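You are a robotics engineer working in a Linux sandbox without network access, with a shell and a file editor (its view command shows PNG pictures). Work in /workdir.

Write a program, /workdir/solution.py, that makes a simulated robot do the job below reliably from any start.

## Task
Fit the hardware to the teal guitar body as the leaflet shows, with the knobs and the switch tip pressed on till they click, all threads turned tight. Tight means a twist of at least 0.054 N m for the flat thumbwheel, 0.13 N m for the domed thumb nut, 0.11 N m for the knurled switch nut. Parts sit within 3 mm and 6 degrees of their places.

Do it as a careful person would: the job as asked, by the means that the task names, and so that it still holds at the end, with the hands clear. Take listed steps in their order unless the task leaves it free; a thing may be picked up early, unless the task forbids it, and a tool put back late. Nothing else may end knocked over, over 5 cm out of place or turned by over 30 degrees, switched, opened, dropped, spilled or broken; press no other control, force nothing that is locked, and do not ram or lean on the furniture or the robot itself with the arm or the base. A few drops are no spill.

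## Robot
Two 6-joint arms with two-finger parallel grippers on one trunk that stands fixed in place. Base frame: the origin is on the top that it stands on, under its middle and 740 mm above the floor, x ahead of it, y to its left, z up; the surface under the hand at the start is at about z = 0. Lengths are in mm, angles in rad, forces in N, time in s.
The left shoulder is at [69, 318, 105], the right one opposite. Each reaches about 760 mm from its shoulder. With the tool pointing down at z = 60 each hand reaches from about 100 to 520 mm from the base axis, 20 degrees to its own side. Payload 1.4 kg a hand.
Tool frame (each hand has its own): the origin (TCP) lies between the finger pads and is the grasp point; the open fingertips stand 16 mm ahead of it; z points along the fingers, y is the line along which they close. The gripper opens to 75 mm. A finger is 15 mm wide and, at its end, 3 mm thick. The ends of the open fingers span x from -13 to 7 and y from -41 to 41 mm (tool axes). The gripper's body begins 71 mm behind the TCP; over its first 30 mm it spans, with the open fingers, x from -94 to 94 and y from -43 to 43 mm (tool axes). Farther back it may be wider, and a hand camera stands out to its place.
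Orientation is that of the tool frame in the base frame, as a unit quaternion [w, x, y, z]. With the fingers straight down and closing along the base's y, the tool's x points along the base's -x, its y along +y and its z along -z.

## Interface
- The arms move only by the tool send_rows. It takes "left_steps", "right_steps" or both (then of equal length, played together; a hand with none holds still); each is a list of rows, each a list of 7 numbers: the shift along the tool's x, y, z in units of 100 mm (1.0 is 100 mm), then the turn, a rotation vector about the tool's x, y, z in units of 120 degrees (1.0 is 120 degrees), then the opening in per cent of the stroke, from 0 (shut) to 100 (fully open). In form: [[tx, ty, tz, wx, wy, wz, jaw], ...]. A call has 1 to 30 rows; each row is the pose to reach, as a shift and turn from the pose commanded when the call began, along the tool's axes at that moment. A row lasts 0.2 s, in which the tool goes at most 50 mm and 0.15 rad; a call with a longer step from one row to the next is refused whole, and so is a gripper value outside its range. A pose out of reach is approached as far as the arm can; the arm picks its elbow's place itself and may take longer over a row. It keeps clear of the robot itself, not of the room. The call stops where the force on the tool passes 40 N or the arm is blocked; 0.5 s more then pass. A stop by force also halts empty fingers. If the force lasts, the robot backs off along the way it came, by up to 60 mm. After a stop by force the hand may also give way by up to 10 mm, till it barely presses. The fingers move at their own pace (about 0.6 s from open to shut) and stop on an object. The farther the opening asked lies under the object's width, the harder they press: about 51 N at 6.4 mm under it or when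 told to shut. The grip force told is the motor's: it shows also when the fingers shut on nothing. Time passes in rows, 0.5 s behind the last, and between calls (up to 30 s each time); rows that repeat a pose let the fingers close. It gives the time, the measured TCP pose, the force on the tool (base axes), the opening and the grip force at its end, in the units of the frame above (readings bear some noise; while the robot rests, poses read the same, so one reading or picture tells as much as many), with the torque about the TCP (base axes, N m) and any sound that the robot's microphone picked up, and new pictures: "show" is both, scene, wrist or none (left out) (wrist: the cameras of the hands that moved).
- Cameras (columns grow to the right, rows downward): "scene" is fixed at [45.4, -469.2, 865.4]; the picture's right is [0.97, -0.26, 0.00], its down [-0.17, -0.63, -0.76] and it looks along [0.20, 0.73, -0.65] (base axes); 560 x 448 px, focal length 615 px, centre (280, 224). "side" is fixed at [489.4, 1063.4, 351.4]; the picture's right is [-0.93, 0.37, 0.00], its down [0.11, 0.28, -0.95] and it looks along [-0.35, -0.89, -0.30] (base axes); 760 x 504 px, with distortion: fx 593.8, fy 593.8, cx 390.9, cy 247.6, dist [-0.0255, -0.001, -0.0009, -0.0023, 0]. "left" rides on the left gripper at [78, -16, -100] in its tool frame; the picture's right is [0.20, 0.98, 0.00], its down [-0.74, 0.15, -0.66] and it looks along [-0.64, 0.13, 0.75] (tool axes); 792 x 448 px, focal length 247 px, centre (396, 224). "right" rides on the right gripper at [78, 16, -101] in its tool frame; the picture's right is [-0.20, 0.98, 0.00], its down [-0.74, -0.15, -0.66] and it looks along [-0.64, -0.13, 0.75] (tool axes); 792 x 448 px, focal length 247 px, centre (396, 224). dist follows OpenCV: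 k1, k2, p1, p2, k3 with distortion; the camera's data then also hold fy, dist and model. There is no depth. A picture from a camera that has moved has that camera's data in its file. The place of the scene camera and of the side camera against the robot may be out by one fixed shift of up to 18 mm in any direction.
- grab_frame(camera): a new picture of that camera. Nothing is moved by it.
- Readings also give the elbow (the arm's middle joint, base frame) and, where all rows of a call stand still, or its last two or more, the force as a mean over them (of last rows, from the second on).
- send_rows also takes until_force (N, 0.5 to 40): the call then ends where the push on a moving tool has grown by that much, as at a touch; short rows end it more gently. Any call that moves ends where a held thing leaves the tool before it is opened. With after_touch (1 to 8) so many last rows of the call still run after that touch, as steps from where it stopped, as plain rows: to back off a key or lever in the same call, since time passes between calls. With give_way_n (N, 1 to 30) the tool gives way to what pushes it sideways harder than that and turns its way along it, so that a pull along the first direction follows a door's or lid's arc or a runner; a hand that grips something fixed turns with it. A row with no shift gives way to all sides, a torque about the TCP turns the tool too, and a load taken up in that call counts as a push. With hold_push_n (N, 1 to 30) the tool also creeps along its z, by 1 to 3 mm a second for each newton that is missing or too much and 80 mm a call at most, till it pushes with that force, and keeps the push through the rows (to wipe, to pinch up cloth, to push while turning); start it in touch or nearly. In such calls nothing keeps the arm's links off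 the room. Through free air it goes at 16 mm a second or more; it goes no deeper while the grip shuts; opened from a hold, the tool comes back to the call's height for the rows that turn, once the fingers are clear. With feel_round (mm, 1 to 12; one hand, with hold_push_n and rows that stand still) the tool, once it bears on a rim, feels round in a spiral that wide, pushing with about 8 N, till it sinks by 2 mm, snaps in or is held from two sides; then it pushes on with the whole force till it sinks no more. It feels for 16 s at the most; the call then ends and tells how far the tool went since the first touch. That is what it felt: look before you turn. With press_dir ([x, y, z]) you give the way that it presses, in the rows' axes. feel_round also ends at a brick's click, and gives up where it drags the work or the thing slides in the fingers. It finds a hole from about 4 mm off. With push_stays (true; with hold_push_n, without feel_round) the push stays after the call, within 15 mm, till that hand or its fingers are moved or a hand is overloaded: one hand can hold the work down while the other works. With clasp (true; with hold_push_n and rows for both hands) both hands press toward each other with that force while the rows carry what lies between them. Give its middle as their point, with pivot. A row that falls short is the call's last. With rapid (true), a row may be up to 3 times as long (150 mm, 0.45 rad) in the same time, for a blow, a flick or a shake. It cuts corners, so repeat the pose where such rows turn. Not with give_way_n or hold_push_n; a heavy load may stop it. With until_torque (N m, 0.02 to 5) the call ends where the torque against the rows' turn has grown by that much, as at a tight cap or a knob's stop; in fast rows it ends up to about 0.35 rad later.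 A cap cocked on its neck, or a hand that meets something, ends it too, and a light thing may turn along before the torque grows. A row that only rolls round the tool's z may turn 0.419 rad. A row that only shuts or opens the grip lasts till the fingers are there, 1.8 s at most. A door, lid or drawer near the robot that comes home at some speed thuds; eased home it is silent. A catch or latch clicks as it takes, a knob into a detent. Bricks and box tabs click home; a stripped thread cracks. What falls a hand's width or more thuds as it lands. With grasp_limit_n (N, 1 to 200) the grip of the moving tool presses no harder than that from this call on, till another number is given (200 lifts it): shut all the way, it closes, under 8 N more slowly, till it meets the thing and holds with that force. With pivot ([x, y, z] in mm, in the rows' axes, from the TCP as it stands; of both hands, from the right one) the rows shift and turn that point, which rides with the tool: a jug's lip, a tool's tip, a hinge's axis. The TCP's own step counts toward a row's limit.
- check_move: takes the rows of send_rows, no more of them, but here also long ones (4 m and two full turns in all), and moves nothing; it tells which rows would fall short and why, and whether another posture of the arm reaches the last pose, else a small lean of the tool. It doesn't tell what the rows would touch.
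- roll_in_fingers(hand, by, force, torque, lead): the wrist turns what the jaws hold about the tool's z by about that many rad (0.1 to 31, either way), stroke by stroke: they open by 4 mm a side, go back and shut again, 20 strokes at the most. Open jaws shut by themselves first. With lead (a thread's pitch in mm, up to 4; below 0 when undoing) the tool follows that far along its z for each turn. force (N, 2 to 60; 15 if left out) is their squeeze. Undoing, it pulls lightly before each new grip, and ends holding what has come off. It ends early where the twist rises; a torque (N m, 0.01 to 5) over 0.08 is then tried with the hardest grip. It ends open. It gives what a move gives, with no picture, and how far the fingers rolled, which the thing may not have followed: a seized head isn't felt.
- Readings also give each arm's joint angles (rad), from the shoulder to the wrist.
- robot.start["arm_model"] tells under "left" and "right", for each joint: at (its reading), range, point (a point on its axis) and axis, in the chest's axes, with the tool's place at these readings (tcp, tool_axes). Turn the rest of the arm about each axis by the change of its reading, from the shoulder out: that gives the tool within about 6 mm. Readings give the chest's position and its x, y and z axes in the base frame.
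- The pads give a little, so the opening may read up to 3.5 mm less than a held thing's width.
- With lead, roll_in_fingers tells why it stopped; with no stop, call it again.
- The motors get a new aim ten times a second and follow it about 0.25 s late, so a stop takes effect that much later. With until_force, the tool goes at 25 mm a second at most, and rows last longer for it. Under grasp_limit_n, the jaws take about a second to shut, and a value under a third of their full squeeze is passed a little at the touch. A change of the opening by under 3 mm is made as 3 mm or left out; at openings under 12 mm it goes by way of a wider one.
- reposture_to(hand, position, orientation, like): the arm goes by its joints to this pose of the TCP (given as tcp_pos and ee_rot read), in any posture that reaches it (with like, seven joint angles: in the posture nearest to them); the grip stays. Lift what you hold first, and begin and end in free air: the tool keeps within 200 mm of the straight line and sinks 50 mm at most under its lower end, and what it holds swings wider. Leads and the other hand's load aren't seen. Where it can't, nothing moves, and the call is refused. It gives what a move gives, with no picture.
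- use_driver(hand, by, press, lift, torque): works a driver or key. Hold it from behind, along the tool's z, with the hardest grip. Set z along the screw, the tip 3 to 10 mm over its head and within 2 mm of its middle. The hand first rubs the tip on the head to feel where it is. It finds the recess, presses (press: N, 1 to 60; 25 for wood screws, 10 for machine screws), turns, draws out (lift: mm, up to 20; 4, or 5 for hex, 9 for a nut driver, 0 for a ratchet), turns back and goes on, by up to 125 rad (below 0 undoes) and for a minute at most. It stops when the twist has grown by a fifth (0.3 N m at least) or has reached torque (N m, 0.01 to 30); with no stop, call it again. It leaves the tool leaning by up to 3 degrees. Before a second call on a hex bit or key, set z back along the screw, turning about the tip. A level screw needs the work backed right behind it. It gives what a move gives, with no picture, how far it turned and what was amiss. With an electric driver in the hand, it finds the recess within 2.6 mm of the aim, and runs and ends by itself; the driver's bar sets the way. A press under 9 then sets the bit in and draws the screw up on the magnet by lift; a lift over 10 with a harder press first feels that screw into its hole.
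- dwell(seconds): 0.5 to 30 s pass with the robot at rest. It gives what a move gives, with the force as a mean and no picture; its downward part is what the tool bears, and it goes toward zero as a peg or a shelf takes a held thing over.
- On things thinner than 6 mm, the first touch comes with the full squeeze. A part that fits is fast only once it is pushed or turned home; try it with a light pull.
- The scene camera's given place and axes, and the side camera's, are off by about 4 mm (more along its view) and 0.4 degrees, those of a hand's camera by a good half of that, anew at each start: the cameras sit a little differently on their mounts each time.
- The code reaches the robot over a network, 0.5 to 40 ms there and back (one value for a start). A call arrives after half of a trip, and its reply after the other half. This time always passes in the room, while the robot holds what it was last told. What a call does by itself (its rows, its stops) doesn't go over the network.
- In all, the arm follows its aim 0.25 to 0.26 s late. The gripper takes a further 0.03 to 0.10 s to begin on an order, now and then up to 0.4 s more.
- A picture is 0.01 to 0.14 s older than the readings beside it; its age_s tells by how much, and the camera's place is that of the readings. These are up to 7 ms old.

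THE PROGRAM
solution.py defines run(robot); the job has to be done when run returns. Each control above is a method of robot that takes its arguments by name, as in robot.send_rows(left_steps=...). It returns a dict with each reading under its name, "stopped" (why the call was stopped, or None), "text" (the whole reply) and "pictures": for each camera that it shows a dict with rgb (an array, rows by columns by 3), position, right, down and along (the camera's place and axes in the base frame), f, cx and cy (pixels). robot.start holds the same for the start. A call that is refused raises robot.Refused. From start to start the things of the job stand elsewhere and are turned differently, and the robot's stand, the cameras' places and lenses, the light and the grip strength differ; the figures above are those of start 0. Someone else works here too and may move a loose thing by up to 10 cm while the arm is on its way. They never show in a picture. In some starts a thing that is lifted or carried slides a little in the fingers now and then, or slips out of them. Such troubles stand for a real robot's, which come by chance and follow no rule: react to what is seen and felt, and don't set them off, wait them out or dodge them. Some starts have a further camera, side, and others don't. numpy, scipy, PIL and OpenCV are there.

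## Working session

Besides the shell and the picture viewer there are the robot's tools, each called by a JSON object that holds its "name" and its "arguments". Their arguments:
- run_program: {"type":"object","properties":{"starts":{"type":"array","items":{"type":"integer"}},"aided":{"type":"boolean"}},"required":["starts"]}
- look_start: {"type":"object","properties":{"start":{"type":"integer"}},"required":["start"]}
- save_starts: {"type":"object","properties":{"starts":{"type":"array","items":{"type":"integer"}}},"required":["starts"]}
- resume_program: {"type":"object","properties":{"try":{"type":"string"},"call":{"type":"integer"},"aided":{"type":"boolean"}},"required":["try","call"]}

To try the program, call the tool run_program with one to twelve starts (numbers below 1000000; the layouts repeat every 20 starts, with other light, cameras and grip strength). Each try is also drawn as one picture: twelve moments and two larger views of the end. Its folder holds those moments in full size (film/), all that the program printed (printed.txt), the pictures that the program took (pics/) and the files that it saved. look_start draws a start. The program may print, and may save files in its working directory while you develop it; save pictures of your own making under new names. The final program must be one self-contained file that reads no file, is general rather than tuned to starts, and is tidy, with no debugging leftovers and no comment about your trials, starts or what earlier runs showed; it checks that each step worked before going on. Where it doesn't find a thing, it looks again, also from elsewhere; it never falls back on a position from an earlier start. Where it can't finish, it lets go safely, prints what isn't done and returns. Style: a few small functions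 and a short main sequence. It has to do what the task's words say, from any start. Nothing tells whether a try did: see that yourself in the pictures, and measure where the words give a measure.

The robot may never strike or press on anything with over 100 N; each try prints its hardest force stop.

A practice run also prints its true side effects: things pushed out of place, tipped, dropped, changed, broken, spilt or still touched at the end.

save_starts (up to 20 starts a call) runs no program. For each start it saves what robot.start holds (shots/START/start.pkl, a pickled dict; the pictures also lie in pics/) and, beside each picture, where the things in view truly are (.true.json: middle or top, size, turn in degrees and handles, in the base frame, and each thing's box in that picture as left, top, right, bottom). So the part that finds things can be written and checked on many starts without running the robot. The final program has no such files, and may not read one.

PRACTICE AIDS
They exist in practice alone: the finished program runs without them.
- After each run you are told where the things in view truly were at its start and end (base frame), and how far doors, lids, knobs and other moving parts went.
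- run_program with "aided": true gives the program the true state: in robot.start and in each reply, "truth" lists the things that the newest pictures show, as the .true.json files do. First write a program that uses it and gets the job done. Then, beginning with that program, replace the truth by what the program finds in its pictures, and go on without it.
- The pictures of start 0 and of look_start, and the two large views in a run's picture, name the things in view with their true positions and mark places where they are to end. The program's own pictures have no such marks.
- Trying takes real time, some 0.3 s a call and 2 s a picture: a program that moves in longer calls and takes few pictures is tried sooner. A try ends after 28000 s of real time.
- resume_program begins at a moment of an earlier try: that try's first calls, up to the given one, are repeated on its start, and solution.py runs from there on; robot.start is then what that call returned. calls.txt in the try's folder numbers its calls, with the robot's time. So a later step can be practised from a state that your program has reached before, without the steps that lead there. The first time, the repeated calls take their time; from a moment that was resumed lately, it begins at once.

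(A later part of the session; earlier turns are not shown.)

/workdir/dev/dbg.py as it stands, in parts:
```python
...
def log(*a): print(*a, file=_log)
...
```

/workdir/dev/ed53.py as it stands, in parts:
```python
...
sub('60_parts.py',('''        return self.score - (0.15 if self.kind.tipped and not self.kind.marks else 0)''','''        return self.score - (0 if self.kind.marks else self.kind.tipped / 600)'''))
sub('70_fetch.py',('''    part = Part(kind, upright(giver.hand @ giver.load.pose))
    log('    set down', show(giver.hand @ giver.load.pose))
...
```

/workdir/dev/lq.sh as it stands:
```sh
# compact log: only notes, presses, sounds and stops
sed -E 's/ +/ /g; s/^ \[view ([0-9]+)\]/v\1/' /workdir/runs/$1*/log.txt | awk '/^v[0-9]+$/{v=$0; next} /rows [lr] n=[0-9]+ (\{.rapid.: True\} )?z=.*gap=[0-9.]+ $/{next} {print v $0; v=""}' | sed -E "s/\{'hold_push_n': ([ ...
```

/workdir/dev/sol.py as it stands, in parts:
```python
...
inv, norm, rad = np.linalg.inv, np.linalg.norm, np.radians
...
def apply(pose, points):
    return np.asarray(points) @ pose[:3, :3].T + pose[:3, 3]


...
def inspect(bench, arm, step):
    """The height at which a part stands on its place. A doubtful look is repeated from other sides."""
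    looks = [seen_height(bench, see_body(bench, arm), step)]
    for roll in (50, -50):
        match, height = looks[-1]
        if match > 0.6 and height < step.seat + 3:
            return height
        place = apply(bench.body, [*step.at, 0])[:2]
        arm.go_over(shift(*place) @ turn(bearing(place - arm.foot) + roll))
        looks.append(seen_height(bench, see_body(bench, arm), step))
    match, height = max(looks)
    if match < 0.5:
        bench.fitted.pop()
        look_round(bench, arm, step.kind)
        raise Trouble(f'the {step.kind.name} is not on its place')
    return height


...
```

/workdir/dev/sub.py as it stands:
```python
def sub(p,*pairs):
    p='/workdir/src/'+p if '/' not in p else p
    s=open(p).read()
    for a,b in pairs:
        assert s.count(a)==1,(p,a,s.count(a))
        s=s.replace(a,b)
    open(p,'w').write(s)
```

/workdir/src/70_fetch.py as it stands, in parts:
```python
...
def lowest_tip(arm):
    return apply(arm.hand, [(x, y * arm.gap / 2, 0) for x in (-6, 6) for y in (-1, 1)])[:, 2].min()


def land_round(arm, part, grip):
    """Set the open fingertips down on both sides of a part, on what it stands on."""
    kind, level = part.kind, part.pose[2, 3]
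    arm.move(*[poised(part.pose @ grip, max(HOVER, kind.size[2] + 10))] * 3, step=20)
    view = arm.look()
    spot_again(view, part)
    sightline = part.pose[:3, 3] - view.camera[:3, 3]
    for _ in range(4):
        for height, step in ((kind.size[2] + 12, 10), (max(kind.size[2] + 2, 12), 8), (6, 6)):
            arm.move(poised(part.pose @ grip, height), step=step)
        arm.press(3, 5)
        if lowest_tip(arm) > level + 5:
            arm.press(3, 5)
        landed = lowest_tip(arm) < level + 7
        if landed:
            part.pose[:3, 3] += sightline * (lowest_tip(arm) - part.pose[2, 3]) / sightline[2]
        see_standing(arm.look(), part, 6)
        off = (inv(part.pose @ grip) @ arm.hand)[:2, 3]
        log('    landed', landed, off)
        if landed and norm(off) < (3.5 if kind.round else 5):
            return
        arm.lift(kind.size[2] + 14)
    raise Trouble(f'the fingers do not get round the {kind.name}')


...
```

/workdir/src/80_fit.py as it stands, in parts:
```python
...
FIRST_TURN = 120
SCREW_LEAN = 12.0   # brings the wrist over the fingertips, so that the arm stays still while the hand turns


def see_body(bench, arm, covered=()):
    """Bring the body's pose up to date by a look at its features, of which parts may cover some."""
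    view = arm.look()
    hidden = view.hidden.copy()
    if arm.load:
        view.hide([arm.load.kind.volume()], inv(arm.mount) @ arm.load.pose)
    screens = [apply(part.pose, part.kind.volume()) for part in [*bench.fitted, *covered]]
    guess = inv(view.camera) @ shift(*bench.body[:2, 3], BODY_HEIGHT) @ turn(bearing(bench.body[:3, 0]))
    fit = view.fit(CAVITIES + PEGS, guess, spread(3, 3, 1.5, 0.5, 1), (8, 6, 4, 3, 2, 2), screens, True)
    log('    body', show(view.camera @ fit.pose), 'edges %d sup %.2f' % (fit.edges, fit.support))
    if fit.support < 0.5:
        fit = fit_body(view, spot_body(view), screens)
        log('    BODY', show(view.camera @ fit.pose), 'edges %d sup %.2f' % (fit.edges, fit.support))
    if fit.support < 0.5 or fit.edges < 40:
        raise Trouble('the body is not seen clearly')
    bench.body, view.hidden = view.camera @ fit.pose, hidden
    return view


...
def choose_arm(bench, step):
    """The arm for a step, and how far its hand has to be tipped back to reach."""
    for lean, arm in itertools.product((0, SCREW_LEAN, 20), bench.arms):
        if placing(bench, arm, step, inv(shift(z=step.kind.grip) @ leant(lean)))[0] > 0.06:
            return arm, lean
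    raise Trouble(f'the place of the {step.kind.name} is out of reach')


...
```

View /tmp/a.png

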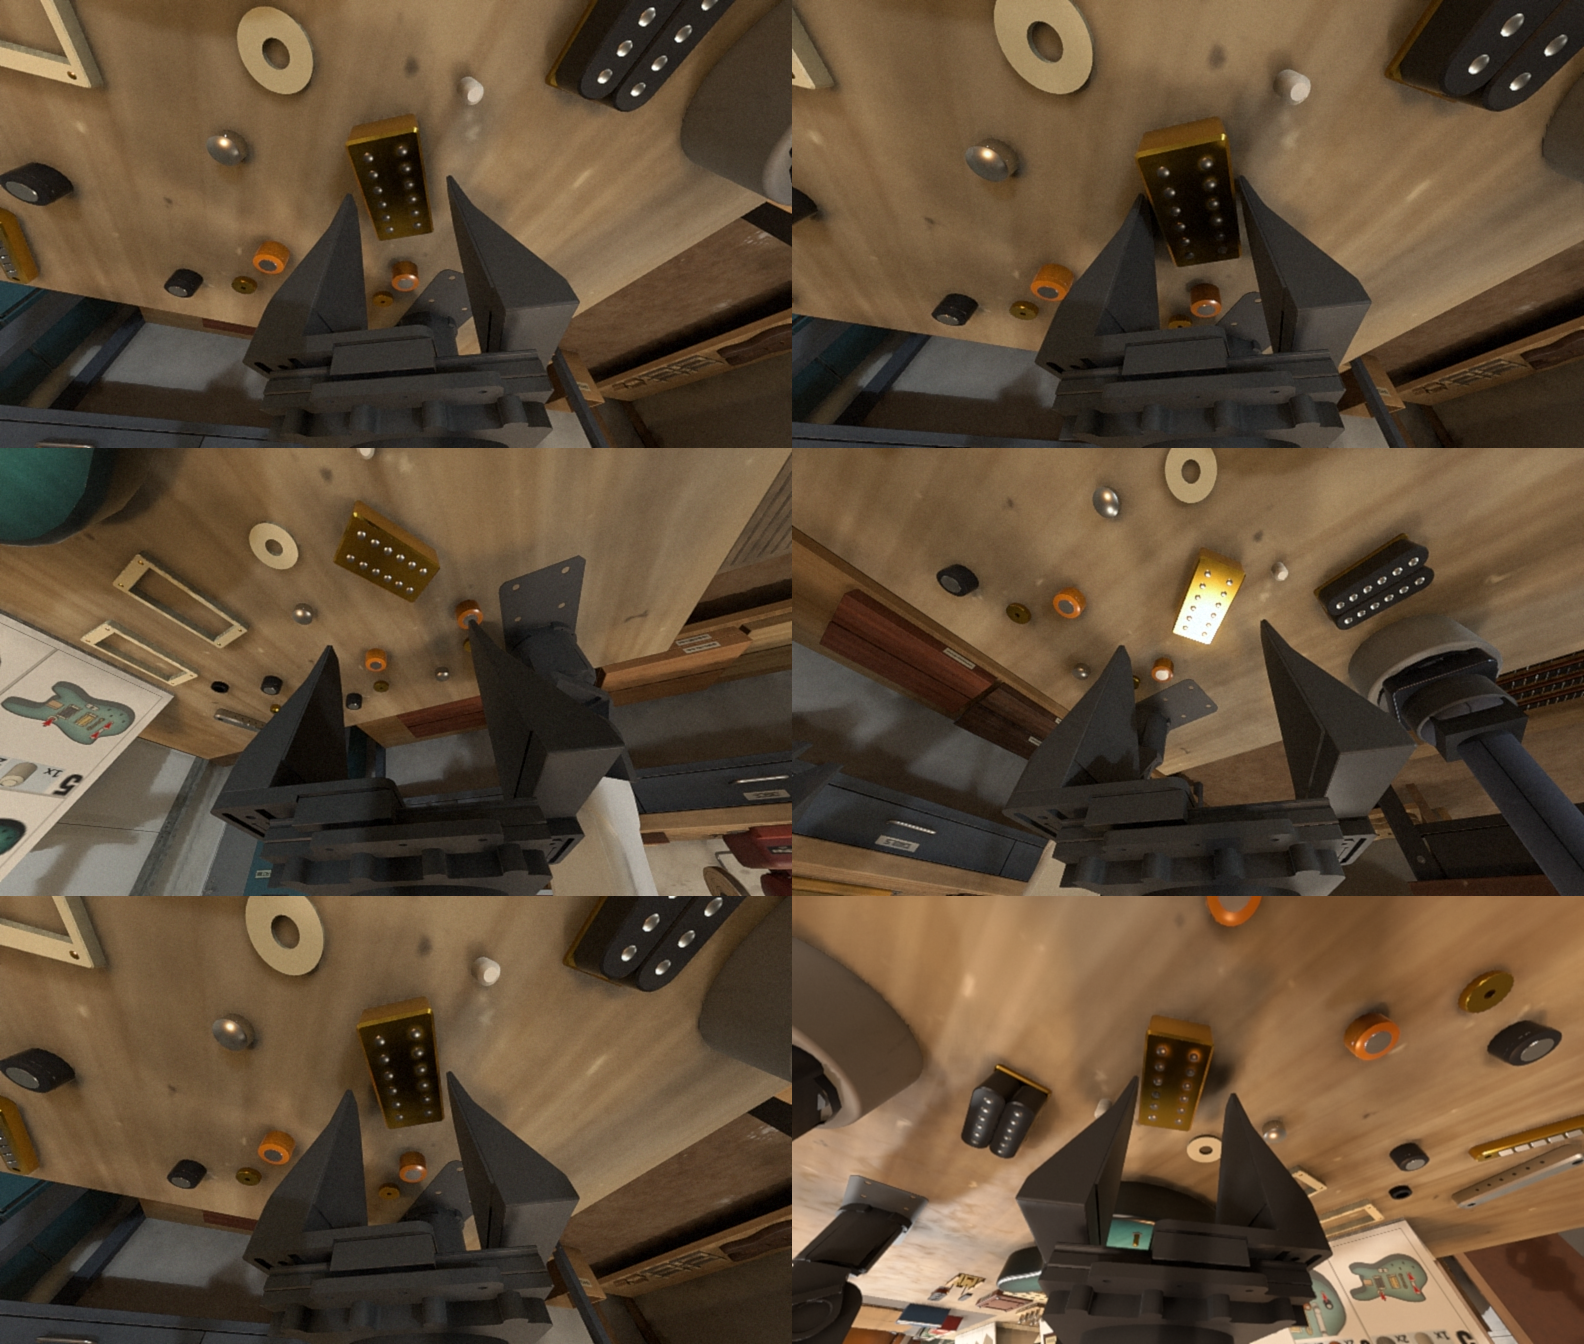

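```bash
cd /workdir/dev; cat > lnd.py <<'P'
import glob,re,sys,numpy as np,collections
rows=[]
for f in sorted(sum([glob.glob(f'/workdir/runs/{p}*/log.txt') for p in sys.argv[1:]],[])):
    for l in open(f):
        if l.startswith('CHECKPOINT'): step=int(l.split()[2])
        m=re.search(r'rows ([lr]) .* z=([\d.]+)',l)
        if m: side,z=m[1],float(m[2])
        if l.startswith('    spot'): sp=[float(t) for t in re.findall(r'-?\d+\.?\d*',l)]
        if l.startswith('    part'): p=[float(t) for t in re.findall(r'-?\d+\.?\d*',l)]
        if l.startswith('    landed') and p[2]<20:
            rows.append((f.split('/')[3][-3:],side,step,p[0],p[1],p[2],p[2]-sp[2],sp[6],p[6],z,'True' in l))
for s in 'lr':
    R=np.array([r[3:] for r in rows if r[1]==s and r[-1]],float)
    print(s,len(R),'z pct',np.percentile(R[:,2],[0,1,5,50,95,99,100]).round(1),'dz',np.percentile(R[:,3],[0,1,5,50,95,99,100]).round(1))
for r in sorted([r for r in rows if r[-1]],key=lambda r:-abs(r[6]))[:16]: print(r)
print('not landed',[r for r in rows if not r[-1]])
for n in sorted({r[0] for r in rows}):
    R=np.array([r[3:] for r in rows if r[1]=='r' and r[0]==n and r[-1]],float)
    if len(R): print(n,' '.join('%.0f,%.0f:%.1f'%tuple(r[:3]) for r in R[:9]))
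P
python3 lnd.py 048 047 037 038 036 | cut -c1-1500
```

```text
l 614 z pct [-4.3 -2.8 -1.8  1.3  3.8  5.   7. ] dz [-3.2 -2.  -1.2  0.3  2.7  4.   6. ]
r 222 z pct [ 1.6  1.9  2.2  4.6  8.   8.7 10.7] dz [-2.3 -1.2 -0.5  0.5  4.   5.2  6.4]
('211', 'r', 11, 122.46, 172.49, 6.42, 6.37, 0.96, 0.96, 23.4, True)
('112', 'l', 11, 65.02, -51.88, 3.68, 6.01, 0.92, 0.94, 24.5, True)
('t82', 'r', 1, 162.45, 138.41, 9.23, 5.94, 0.71, 0.87, 27.1, True)
('105', 'l', 11, 228.73, 210.93, 3.35, 5.609999999999999, 0.94, 0.96, 18.9, True)
('t82', 'r', 0, 111.36, -74.04, 5.0, 5.22, 0.9, 0.87, 21.7, True)
('t82', 'r', 0, 112.21, -74.59, 4.94, 5.16, 0.9, 0.84, 21.4, True)
('109', 'r', 0, 151.46, -18.79, 5.37, 4.83, 0.8, 0.77, 20.2, True)
('111', 'l', 9, 526.74, 456.21, 5.04, 4.7, 0.9, 0.71, 27.8, True)
('202', 'r', 3, 239.31, 99.85, 8.55, 4.620000000000001, 0.94, 0.89, 23.8, True)
('202', 'r', 3, 239.87, 99.88, 8.54, 4.609999999999999, 0.94, 0.87, 23.6, True)
('112', 'r', 0, 109.71, -78.83, 3.52, 4.5600000000000005, 0.89, 0.89, 20.1, True)
('115', 'l', 0, 364.22, 622.6, 4.53, 4.54, 0.88, 0.84, 19.9, True)
('117', 'l', 12, 185.54, 301.46, 4.54, 4.43, 0.85, 0.77, 17.3, True)
('112', 'r', 0, 110.04, -78.93, 3.34, 4.38, 0.89, 0.88, 20.6, True)
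('115', 'l', 11, 97.75, 239.57, 7.01, 4.369999999999999, 0.94, 0.64, 20.7, True)
('209', 'r', 0, 128.3, -37.41, 4.81, 4.27, 0.92, 0.87, 19.5, True)
not landed [('t82', 'r', 1, 162.37, 141.9, 2.5, -0.79, 0.71, 0.62, 27.2, False), ('105', 'l', 11, 228.47, 211.48, 3.35, 5.609999999999999, 0.94, 0.96, 22.1, False), ('105', 'l', 11, 229.13, 211.21, 3.35, 5.609999999999999, 0.94, 0.96, 20.5, False), ('105', 'l', 11, 229.27, 211.71, 3.35, 5.609999999999999, 0.94, 0.95, 21.3, False), ('202', 'r', 1, 161.27, 143.19, 1.98, -0.7600000000000002, 0.64, 0.44, 27.7, False), ('202', 'r', 1, 161.53, 143.53, 1.98, -0.7600000000000002, 0.64, 0.48, 27.6, False), ('202', 'r', 1, 162.45, 142.27, 1.98, -0.7600000000000002, 0.64, 0.49, 27.3, False), ('202', 'r', 1, 162.93, 141.46, 1.98, -0.7600000000000002, 0.64, 0.49, 27.0, False), ('202', 'r', 1, 160.54, 142.43, 1.98, -0.8700000000000001, 0.61, 0.44, 27.2, False), ('202', 'r', 1, 160.41, 141.98, 1.98, -0.8700000000000001, 0.61, 0.45, 27.3, False), ('202', 'r', 1, 162.46, 141.51, 1.98, -0.8700000000000001, 0.61, 0.46, 27.1, False), ('202', 'r', 1, 163.17, 141.99, 1.98, -0.8700000000000001, 0.61, 0.42, 27.4, False)]
100 150,2:3.3 150,3:3.6 148,3:3.1
104 149,5:2.9 149,-15:2.6 147,6:2.6 149,4:2.1 127,45:3.5 129,45:3.5 148,7:2.7 158,133:4.6
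105 151,8:4.3 156,-0:3.6 154,6:4.6 153,2:4.3 153,4:4.0 142,14:3.8 150,1:3.8 150,-0:3.6 151,4:3.6
108 151,3:3.1
109 151,-19:5.4 132,-36:5.1 149,85:8.0 150,-0:5.5 150,2:5.5 151,3:5.8 151,3:5.7 151,4:5.8 153,2:5.4
110 149,7:2.1 172,-62:2.1 150,7:2.9 149,6:2.2
112 110,-79:3.5 110,-79:3.3 137,-90:3.3 136,46:5.2 136,46:5.3 129,63:5.8 100,173:8.1 131,58:5.3 129,60:5.1
113 151,3:1.9 150,2:2.5 151,-1:1.6 79,60:5.7 80,61:4.1 172,2:1.9
116 151,4:2.1 150,4:1.8 161,140:5.5
117 150,2:2.4 190,45:3.2 133,99:3.7 150,27:3.2 168,2:2.8 128,44:3.3 129,44:3.8 170,4:3.3 150,22:3.0
118 110,-75:3.4 129,-73:3.1 157,100:4.4 170,26:4.5 169,6:3.8 190,85:4.9 191,83:4.6 172,5:3.6 150,-14:3.8
133 148,2:2.4 151,1:2.6 148,1:2.2 148,6:3.3 190,6:2.3
200 150,1:3.1 149,1:3.2 151,3:3.3
201 154,-21:3.6 150,2:3.9 132,40:4.5 152,0:3.3 181,184:5.2
202 113,-78:4.0 131,-94:4.2 129,-94:4.2 239,100:8.6 240,100:8.5 148,8:6.6 130,-36:5.4 130,-36:5.4 150,5:6.0
203 150,3:2.4 184,-59:2.9 148,6:2.5 148,5:2.8 150,5:2.8
204 149,3:2.5 149,24:3.0 147,2:3.0 147,3:2.2 126,-37:2.3 128,-38:2.0 147,4:2.9 157,133:5.2
205 154,0:4.9 154,-0:4.6 152,-1:4.5 153,1:4.0 151,-1:4.6
206 129,-58:4.2 297,83:5.8 146,36:6.5 152,2:5.8 151,4:6.2 152,1:5.8 150,3:6.0 147,1:5.8 153,3:5.9
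207 169,2:5.5 131,-39:4.8 121,63:7.8 150,3:5.7 148,4:5.3 147,3:6.2 148,2:5.6 149,2:5.2 149,3:5.8
208 151,0:2.9
209 128,-37:4.8 129,-58:4.6 145,87:7.9 130,-39:4.9 130,-37:5.1 106,81:8.3 108,81:8.3 129,-38:5.2 129,63:7.4
210 149,4:3.0 148,3:2.9 149,3:2.7 150,2:3.9 149,2:3.5 150,0:3.0
211 122,172:6.4
t81 153,-20:3.0 152,0:3.7 134,-39:2.4 154,-2:3.2 178,184:6.8
t82 112,-75:4.9 111,-74:5.0 162,138:9.2 127,-33:6.3 240,99:6.6 152,4:6.0 149,-120:4.8 149,-116:4.6 130,-33:6.2
t84 149,2:3.3 150,25:3.6 146,2:3.3 149,3:3.0
```

```bash
cd /workdir/runs; for f in 0{2[5-9],3[0-8],47,48}_*/log.txt; do grep -H -B2 "the held thing left" $f | grep -v TROUBLE | sed -E 's/stopped in row/row/; s/\(the readings.*//' | cut -c1-150; done 2>/dev/null | sed 's/log.txt//' | head -90
```

```text
027_start73/-  #671 t=805.7 rows l n=1  z=36.4 Fz=-0.7 gap=17.3 
027_start73/-  #672 t=806.6 rows l n=2  z=120.5 Fz=-2.8 gap=17.3 
027_start73/:  #673 t=810.0 rows l n=18  z=170.5 Fz=-0.2 gap=0.0 row 12 (left hand): the held thing left the tool
028_start63/-    ease 0.27170018663781703 180
028_start63/-  #68 t=95.5 rows l n=2  z=123.3 Fz=-2.9 gap=26.3 
028_start63/:  #69 t=96.5 rows l n=24  z=126.0 Fz=1.4 gap=0.0 heard: thud | row 3 (left hand): the held thing left the tool
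028_start74/-CHECKPOINT 175 1 gold pickup held
028_start74/-    ease 0.3964210935134913 0
028_start74/:  #176 t=205.9 rows r n=2  z=130.7 Fz=-1.2 gap=0.0 row 2 (right hand): the held thing left the tool
--
028_start74/-CHECKPOINT 716 9 tailpiece held
028_start74/-    ease 0.29371089834860187 180
028_start74/:  #717 t=831.5 rows r n=2  z=129.8 Fz=-1.1 gap=0.0 row 2 (right hand): the held thing left the tool
028_start75/-CHECKPOINT 546 9 tailpiece held
028_start75/-    ease 0.38621700432777617 180
028_start75/:  #547 t=677.0 rows l n=2  z=125.2 Fz=-0.3 gap=0.0 heard: thud | row 2 (left hand): the held thing left the tool
036_start81/-  #656 t=689.8 rows l n=2  z=125.6 Fz=-3.5 gap=18.3 
036_start81/-  #657 t=696.4 rows l n=30  z=125.8 Fz=-0.8 gap=18.3 
036_start81/:  #658 t=697.7 rows l n=4  z=28.3 Fz=1.0 gap=0.0 row 4 (left hand): the held thing left the tool
038_start112/-  #650 t=784.5 rows l n=1  z=19.8 Fz=0.5 gap=17.2 
038_start112/-  #651 t=785.3 rows l n=1  z=52.8 Fz=-3.4 gap=17.2 
038_start112/:  #654 t=786.6 rows l n=2  z=139.0 Fz=-1.0 gap=0.0 row 2 (left hand): the held thing left the tool
047_start105/-  #84 t=150.1 rows l n=15  z=131.6 Fz=-0.4 gap=44.1 
047_start105/-DROPPED at [378.48 157.75 103.32   0.08  -0.65 -19.53] tilt 1
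--
047_start105/-  #198 t=278.0 rows l n=11  z=131.8 Fz=0.6 gap=54.2 
047_start105/-DROPPED at [188.37  84.21 113.1    1.69   0.89  96.31] tilt 2
--
047_start105/-  #284 t=368.0 rows l n=5  z=131.5 Fz=-2.5 gap=53.4 heard: thud
047_start105/-DROPPED at [150.91  -0.71 114.18  -0.12  -0.59 -59.58] tilt 1
--
047_start105/-  #762 t=996.4 rows l n=4  z=133.4 Fz=0.3 gap=34.3 heard: thud
047_start105/-DROPPED at [524.5  469.29 110.64  -5.43 -10.21 100.12] tilt 10
--
047_start105/-  #845 t=1092.9 rows l n=5  z=131.4 Fz=0.3 gap=30.0 heard: thud
047_start105/-DROPPED at [434.45 297.55 113.04   0.07   0.18  55.37] tilt 0
--
047_start105/-  #941 t=1216.2 rows l n=5  z=128.8 Fz=-0.3 gap=26.5 heard: thud
047_start105/-DROPPED at [230.74 188.95 112.91  -0.29   0.27 -19.76] tilt 0
--
047_start105/-  #1257 t=1671.9 rows l n=4  z=125.3 Fz=-0.5 gap=40.2 heard: thud
047_start105/-DROPPED at [264.61 355.47 109.77  -0.13   0.29  -4.92] tilt 0
--
047_start105/-  #1434 t=1865.8 rows l n=10  z=128.7 Fz=-1.2 gap=39.4 
047_start105/-DROPPED at [275.88 173.52 112.07  -0.    -0.23 -90.69] tilt 0
--
047_start105/-  #1493 t=1937.5 rows l n=4  z=126.7 Fz=-1.1 gap=39.8 heard: thud
047_start105/-DROPPED at [217.88 476.72 110.78   0.01   0.75  51.63] tilt 1
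--
047_start105/-  #1621 t=2093.5 rows l n=4  z=125.7 Fz=-0.8 gap=39.4 
047_start105/-DROPPED at [277.13 473.45 109.42  -0.04   0.95  36.5 ] tilt 1
047_start112/-  #112 t=177.3 rows r n=5  z=127.0 Fz=0.5 gap=44.1 
047_start112/-DROPPED at [ 161.24 -119.05   99.48    0.46   -0.43   36.65] tilt 1
--
047_start112/-  #245 t=343.1 rows r n=4  z=136.9 Fz=-0.7 gap=54.2 
047_start112/-DROPPED at [202.27 -77.62 105.29   0.56  -0.51   0.31] tilt 1
--
047_start112/-  #346 t=472.1 rows r n=2  z=132.5 Fz=-3.0 gap=54.2 heard: thud
047_start112/-DROPPED at [171.24  24.9  103.19  -0.5    0.24  75.45] tilt 1
--
047_start112/-CHECKPOINT 843 9 tailpiece held
047_start112/-    ease 0.25984819605692877 0
047_start112/:  #844 t=1106.5 rows r n=4  z=124.6 Fz=-0.6 gap=0.0 row 4 (right hand): the held thing left the tool
--
047_start112/-  #871 t=1142.4 rows r n=3  z=133.7 Fz=-0.2 gap=34.3 heard: thud
047_start112/-DROPPED at [183.51  45.31 117.39   0.29  -0.21   8.68] tilt 0
--
047_start112/-  #953 t=1241.5 rows r n=4  z=129.5 Fz=-0.2 gap=30.0 
047_start112/-DROPPED at [ 123.2    61.41  112.92   -0.84   -0.33 -150.08] tilt 1
--
047_start112/-  #1053 t=1365.2 rows l n=14  z=129.3 Fz=-0.1 gap=26.5 heard: thud
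047_start112/-DROPPED at [289.86 137.24 112.01  -0.18  -0.15 -29.96] tilt 0
--
047_start112/-  #1458 t=1861.0 rows l n=16  z=147.7 Fz=-0.4 gap=39.4 heard: thud
047_start112/-DROPPED at [ 313.81   50.17  127.76    0.11   -3.18 -111.64] tilt 3
--
047_start112/-  #1520 t=1933.7 rows l n=4  z=124.6 Fz=-0.3 gap=39.4 
047_start112/-DROPPED at [182.21 131.85 109.42   0.12   0.93 -59.46] tilt 1
--
047_start112/-  #1598 t=2017.6 rows l n=2  z=130.4 Fz=-0.5 gap=39.4 heard: thud
047_start112/-DROPPED at [361.05 199.03 113.01  -0.27   0.07 -29.44] tilt 0
--
047_start112/-  #1767 t=2216.6 rows l n=22  z=133.9 Fz=0.4 gap=39.4 
047_start112/-DROPPED at [ 279.14   18.85  114.22    0.69   -0.69 -141.45] tilt 1
048_start203/-  #112 t=189.8 rows l n=1  z=31.2 Fz=0.2 gap=37.4 
048_start203/-  #113 t=191.0 rows l n=3 {'hold_push_n': 3} z=31.0 Fz=4.9 gap=37.4 
048_start203/:  #114 t=192.3 rows l n=2  z=61.5 Fz=-0.4 gap=0.0 row 2 (left hand): the held thing left the tool
048_start206/-  #535 t=688.1 rows l n=4  z=116.5 Fz=0.7 gap=46.4 
048_start206/-  #536 t=691.7 rows l n=15  z=125.5 Fz=1.1 gap=46.4 
048_start206/:  #537 t=693.7 rows l n=4  z=28.9 Fz=-0.6 gap=0.0 row 4 (left hand): the held thing left the tool
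```

```bash
cd /workdir/dev; cat > /tmp/ed2.py <<'P'
from sub import sub
sub('80_fit.py',
 ("""    for lean, arm in itertools.product((0, SCREW_LEAN, 20), bench.arms):
""","""    place = apply(bench.body, [*step.at, 0])[:2]
    arms = sorted(bench.arms, key=lambda arm: max(norm(place - arm.foot), SCREW_REACH) if step.torque else 0)
    for lean, arm in itertools.product((0, SCREW_LEAN, 20), arms):
"""),
 ("""while the hand turns
""","""while the hand turns
SCREW_REACH = 445.0 # further out, the hand wanders as it turns
"""),
 ("fit.edges < 40","fit.edges < 25"))
sub('80_fit.py',("SCREW_LEAN = 12.0   # brings","SCREW_LEAN = 12.0     # brings"),("SCREW_REACH = 445.0 # further","SCREW_REACH = 445.0   # further"))
sub('70_fetch.py',("landed = lowest_tip(arm) < level + 7","landed = lowest_tip(arm) < level + max(7, 0.45 * kind.size[2])"))
P
PYTHONPATH=. python3 /tmp/ed2.py; python3 build.py dbg.py e_mech.py; cat e_right.py; cat e_drop.py
```

```text
# experiment: topple parts on purpose and right them, without fitting
import dataclasses
_look_round = look_round
def look_round(bench, arm, kind, *heading):
    spot, first = arm.hand[:2, 3], _n[0] + 1
    known = [(p.kind.name, p.pose) for p in bench.loose]
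    _look_round(bench, arm, kind, *heading)
    got = bench.loose[0] if len(bench.loose) > len(known) else None
    truth = [t for t in _truth[0] or [] if norm(np.array(t['centre'][:2]) - spot) < 60 and kind.name.split()[-1][:4] in t['name']]
    pickle.dump(dict(spot=spot, views=(first, _n[0]), kind=kind.name, known=known, truth=truth, table=arm.table, body=bench.body), open(f'lr{first:03d}.pkl', 'wb'))
    log('ROUND', kind.name, 't', arm.reply['time_s'], 'views', first, 'seen', got and (got.kind.tipped, got.pose[:2, 3], round(bearing(got.pose[:3, 0])), round(float(got.score), 2)), 'truth', [(t['centre'], t['tilt']) for t in truth])
def run(robot):
    robot = Spy(robot)
    arms = [Arm(robot, 'left'), Arm(robot, 'right')]
    arms[0].partner, arms[1].partner = arms[::-1]
    try:
        bench = persist(lambda: set_up(arms), 2)
        checkpoint(bench, LEAFLET[0])
        which = int(sum(robot.start['left_tcp_pos'])) % len(TOPPLE); arm = arms[0]
        for roll, lean, aside in ESCAPES[which]:
            at = lambda r: shift(*arm.foot, 42) @ turn(10) @ shift(r) @ turn(roll) @ turn(aside, (1, 0, 0)) @ leant(lean)
            try:
                arm.get_ready(30); arm.go_over(at(280)); arm.move(at(280)); arm.move(at(150), step=10)
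            except Trouble as t: log('ESCAPE from', show(arm.hand), t)
            try: arm.rise(); log('ESCAPE ok', show(arm.hand))
            except Trouble as t: log('ESCAPE FAILED', t)
        for k in TOPPLE[which]:
            step = LEAFLET[k]; kind = step.kind
            checkpoint(bench, step)
            def knock():
                free_hands(bench)
                part = find(bench, kind)
                if not part.kind.tipped:
                    part.kind = dataclasses.replace(kind, grip=0 if kind.small else kind.size[2] / 2 - 1, tipped=180 if k in LONGWAY else 0.001)
                    try:
                        arms[0].get_ready(opening_for(kind))
                        giver, hand = arms[0], good_grip(bench, arms[0], part, 0)
                        if hand is None: giver, hand = any_grip(bench, part)
                        take(bench, giver, part, hand, part.kind.grip)
                    finally:
                        part.kind = kind
                    hand_over(bench, giver, arms[0])
                    if not find(bench, kind).kind.tipped: raise Trouble('still upright')
            def right():
                free_hands(bench)
                fetch(bench, arms[0], kind, 0)
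            log('KNOCK', kind.name)
            with contextlib.suppress(Lost): persist(knock, 3)
            try:
                persist(right, 2)
                log('RESULT', kind.name, 'ok')
            except Lost as reason:
                log('RESULT', kind.name, 'LOST', reason)
            with contextlib.suppress(Lost): persist(lambda: free_hands(bench), 3)
        withdraw(arms, bench)
    except Exception: log(traceback.format_exc()); print('CRASH')
# experiment: let every part fall once while it is carried, and see what the recovery makes of it
import random
_armed = [None]; _dropped = set(); _step = [None]
_play, _take, _look_round = Arm.play, take, look_round
def play(self, waypoints, step=47, **options):
    if self.load and _armed[0] and not options:
        poses = [self.reading]
        for w in waypoints: poses += line(poses[-1], w, step, 0.14)
        poses = poses[:30]
        high = [k for k, p in enumerate(poses) if k and p[2, 3] > 95]
        if high and (_armed[0] == 'rise' or len(high) >= 3):
            k = high[0] if _armed[0] == 'rise' else min(random.choice(high), random.choice(high)) if random.random() < 0.5 else random.choice(high)
            rows = self.rows(poses[0], poses[1:k + 2] + ([] if k + 1 < len(poses) else [poses[-1]]))
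            rows[-1][6] = min(100, (self.load.kind.size[1] + 16) / 0.75)
            log('DROP', self.load.kind.name, _armed[0], 'row', k, 'of', len(poses) - 1, 'part', show(self.hand_at(self.joints) @ self.load.pose))
            _armed[0] = None; _dropped.add(_step[0])
            self.reply = self.robot.send_rows(**{self.side + '_steps': rows})
            log('DROPPED at', show(self.hand @ self.load.pose), 'tilt %.0f' % tilt(self.hand @ self.load.pose))
            raise Trouble('the held thing left the tool')
    return _play(self, waypoints, step, **options)
Arm.play = play
def take(bench, arm, part, hand, height=0):
    _take(bench, arm, part, hand, height)
    direct = traceback.extract_stack()[-2].line.count('kind.grip')
    if _step[0] not in _dropped and (direct or random.random() < 0.5) and _step[0] in DROPS:
        _armed[0] = 'rise' if random.random() < 0.3 else 'swing'
def look_round(bench, arm, kind, *heading):
    spot, first = arm.hand[:2, 3], _n[0] + 1
    known = [(p.kind.name, p.pose) for p in bench.loose]
    _look_round(bench, arm, kind, *heading)
    got = bench.loose[0] if len(bench.loose) > len(known) else None
    truth = [t for t in _truth[0] or [] if norm(np.array(t['centre'][:2]) - spot) < 200 and kind.name.split()[-1][:4] in t['name'] and (kind.name.split()[0][:4] in t['name'])]
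    pickle.dump(dict(spot=spot, views=(first, _n[0]), kind=kind.name, known=known, truth=truth, table=arm.table, body=bench.body), open(f'lr{first:03d}.pkl', 'wb'))
    log('ROUND', kind.name, 't', arm.reply['time_s'], 'views', first, 'seen', got and (got.kind.tipped, got.pose[:3, 3].round(), round(bearing(got.pose[:3, 0])), round(float(got.score), 2)), 'truth', [(t['centre'], t['tilt']) for t in truth])
def run(robot):
    robot = Spy(robot)
    random.seed(int(sum(robot.start['left_tcp_pos']) * 10) + SEED)
    arms = [Arm(robot, 'left'), Arm(robot, 'right')]
    arms[0].partner, arms[1].partner = arms[::-1]
    try:
        bench = persist(lambda: set_up(arms), 2)
        for k, step in enumerate(LEAFLET):
            checkpoint(bench, step); _step[0] = k
            try:
                persist(lambda: do_step(bench, step), 5)
                log('RESULT', k, step.kind.name, 'ok', k in _dropped)
            except Lost as reason:
                log('RESULT', k, step.kind.name, 'LOST', reason)
                if not is_on(bench, step): bench.fitted.append(Part(step.kind, step.pose(step.seat)))
            _armed[0] = None
        withdraw(arms, bench)
    except Exception: log(traceback.format_exc()); print('CRASH')
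```

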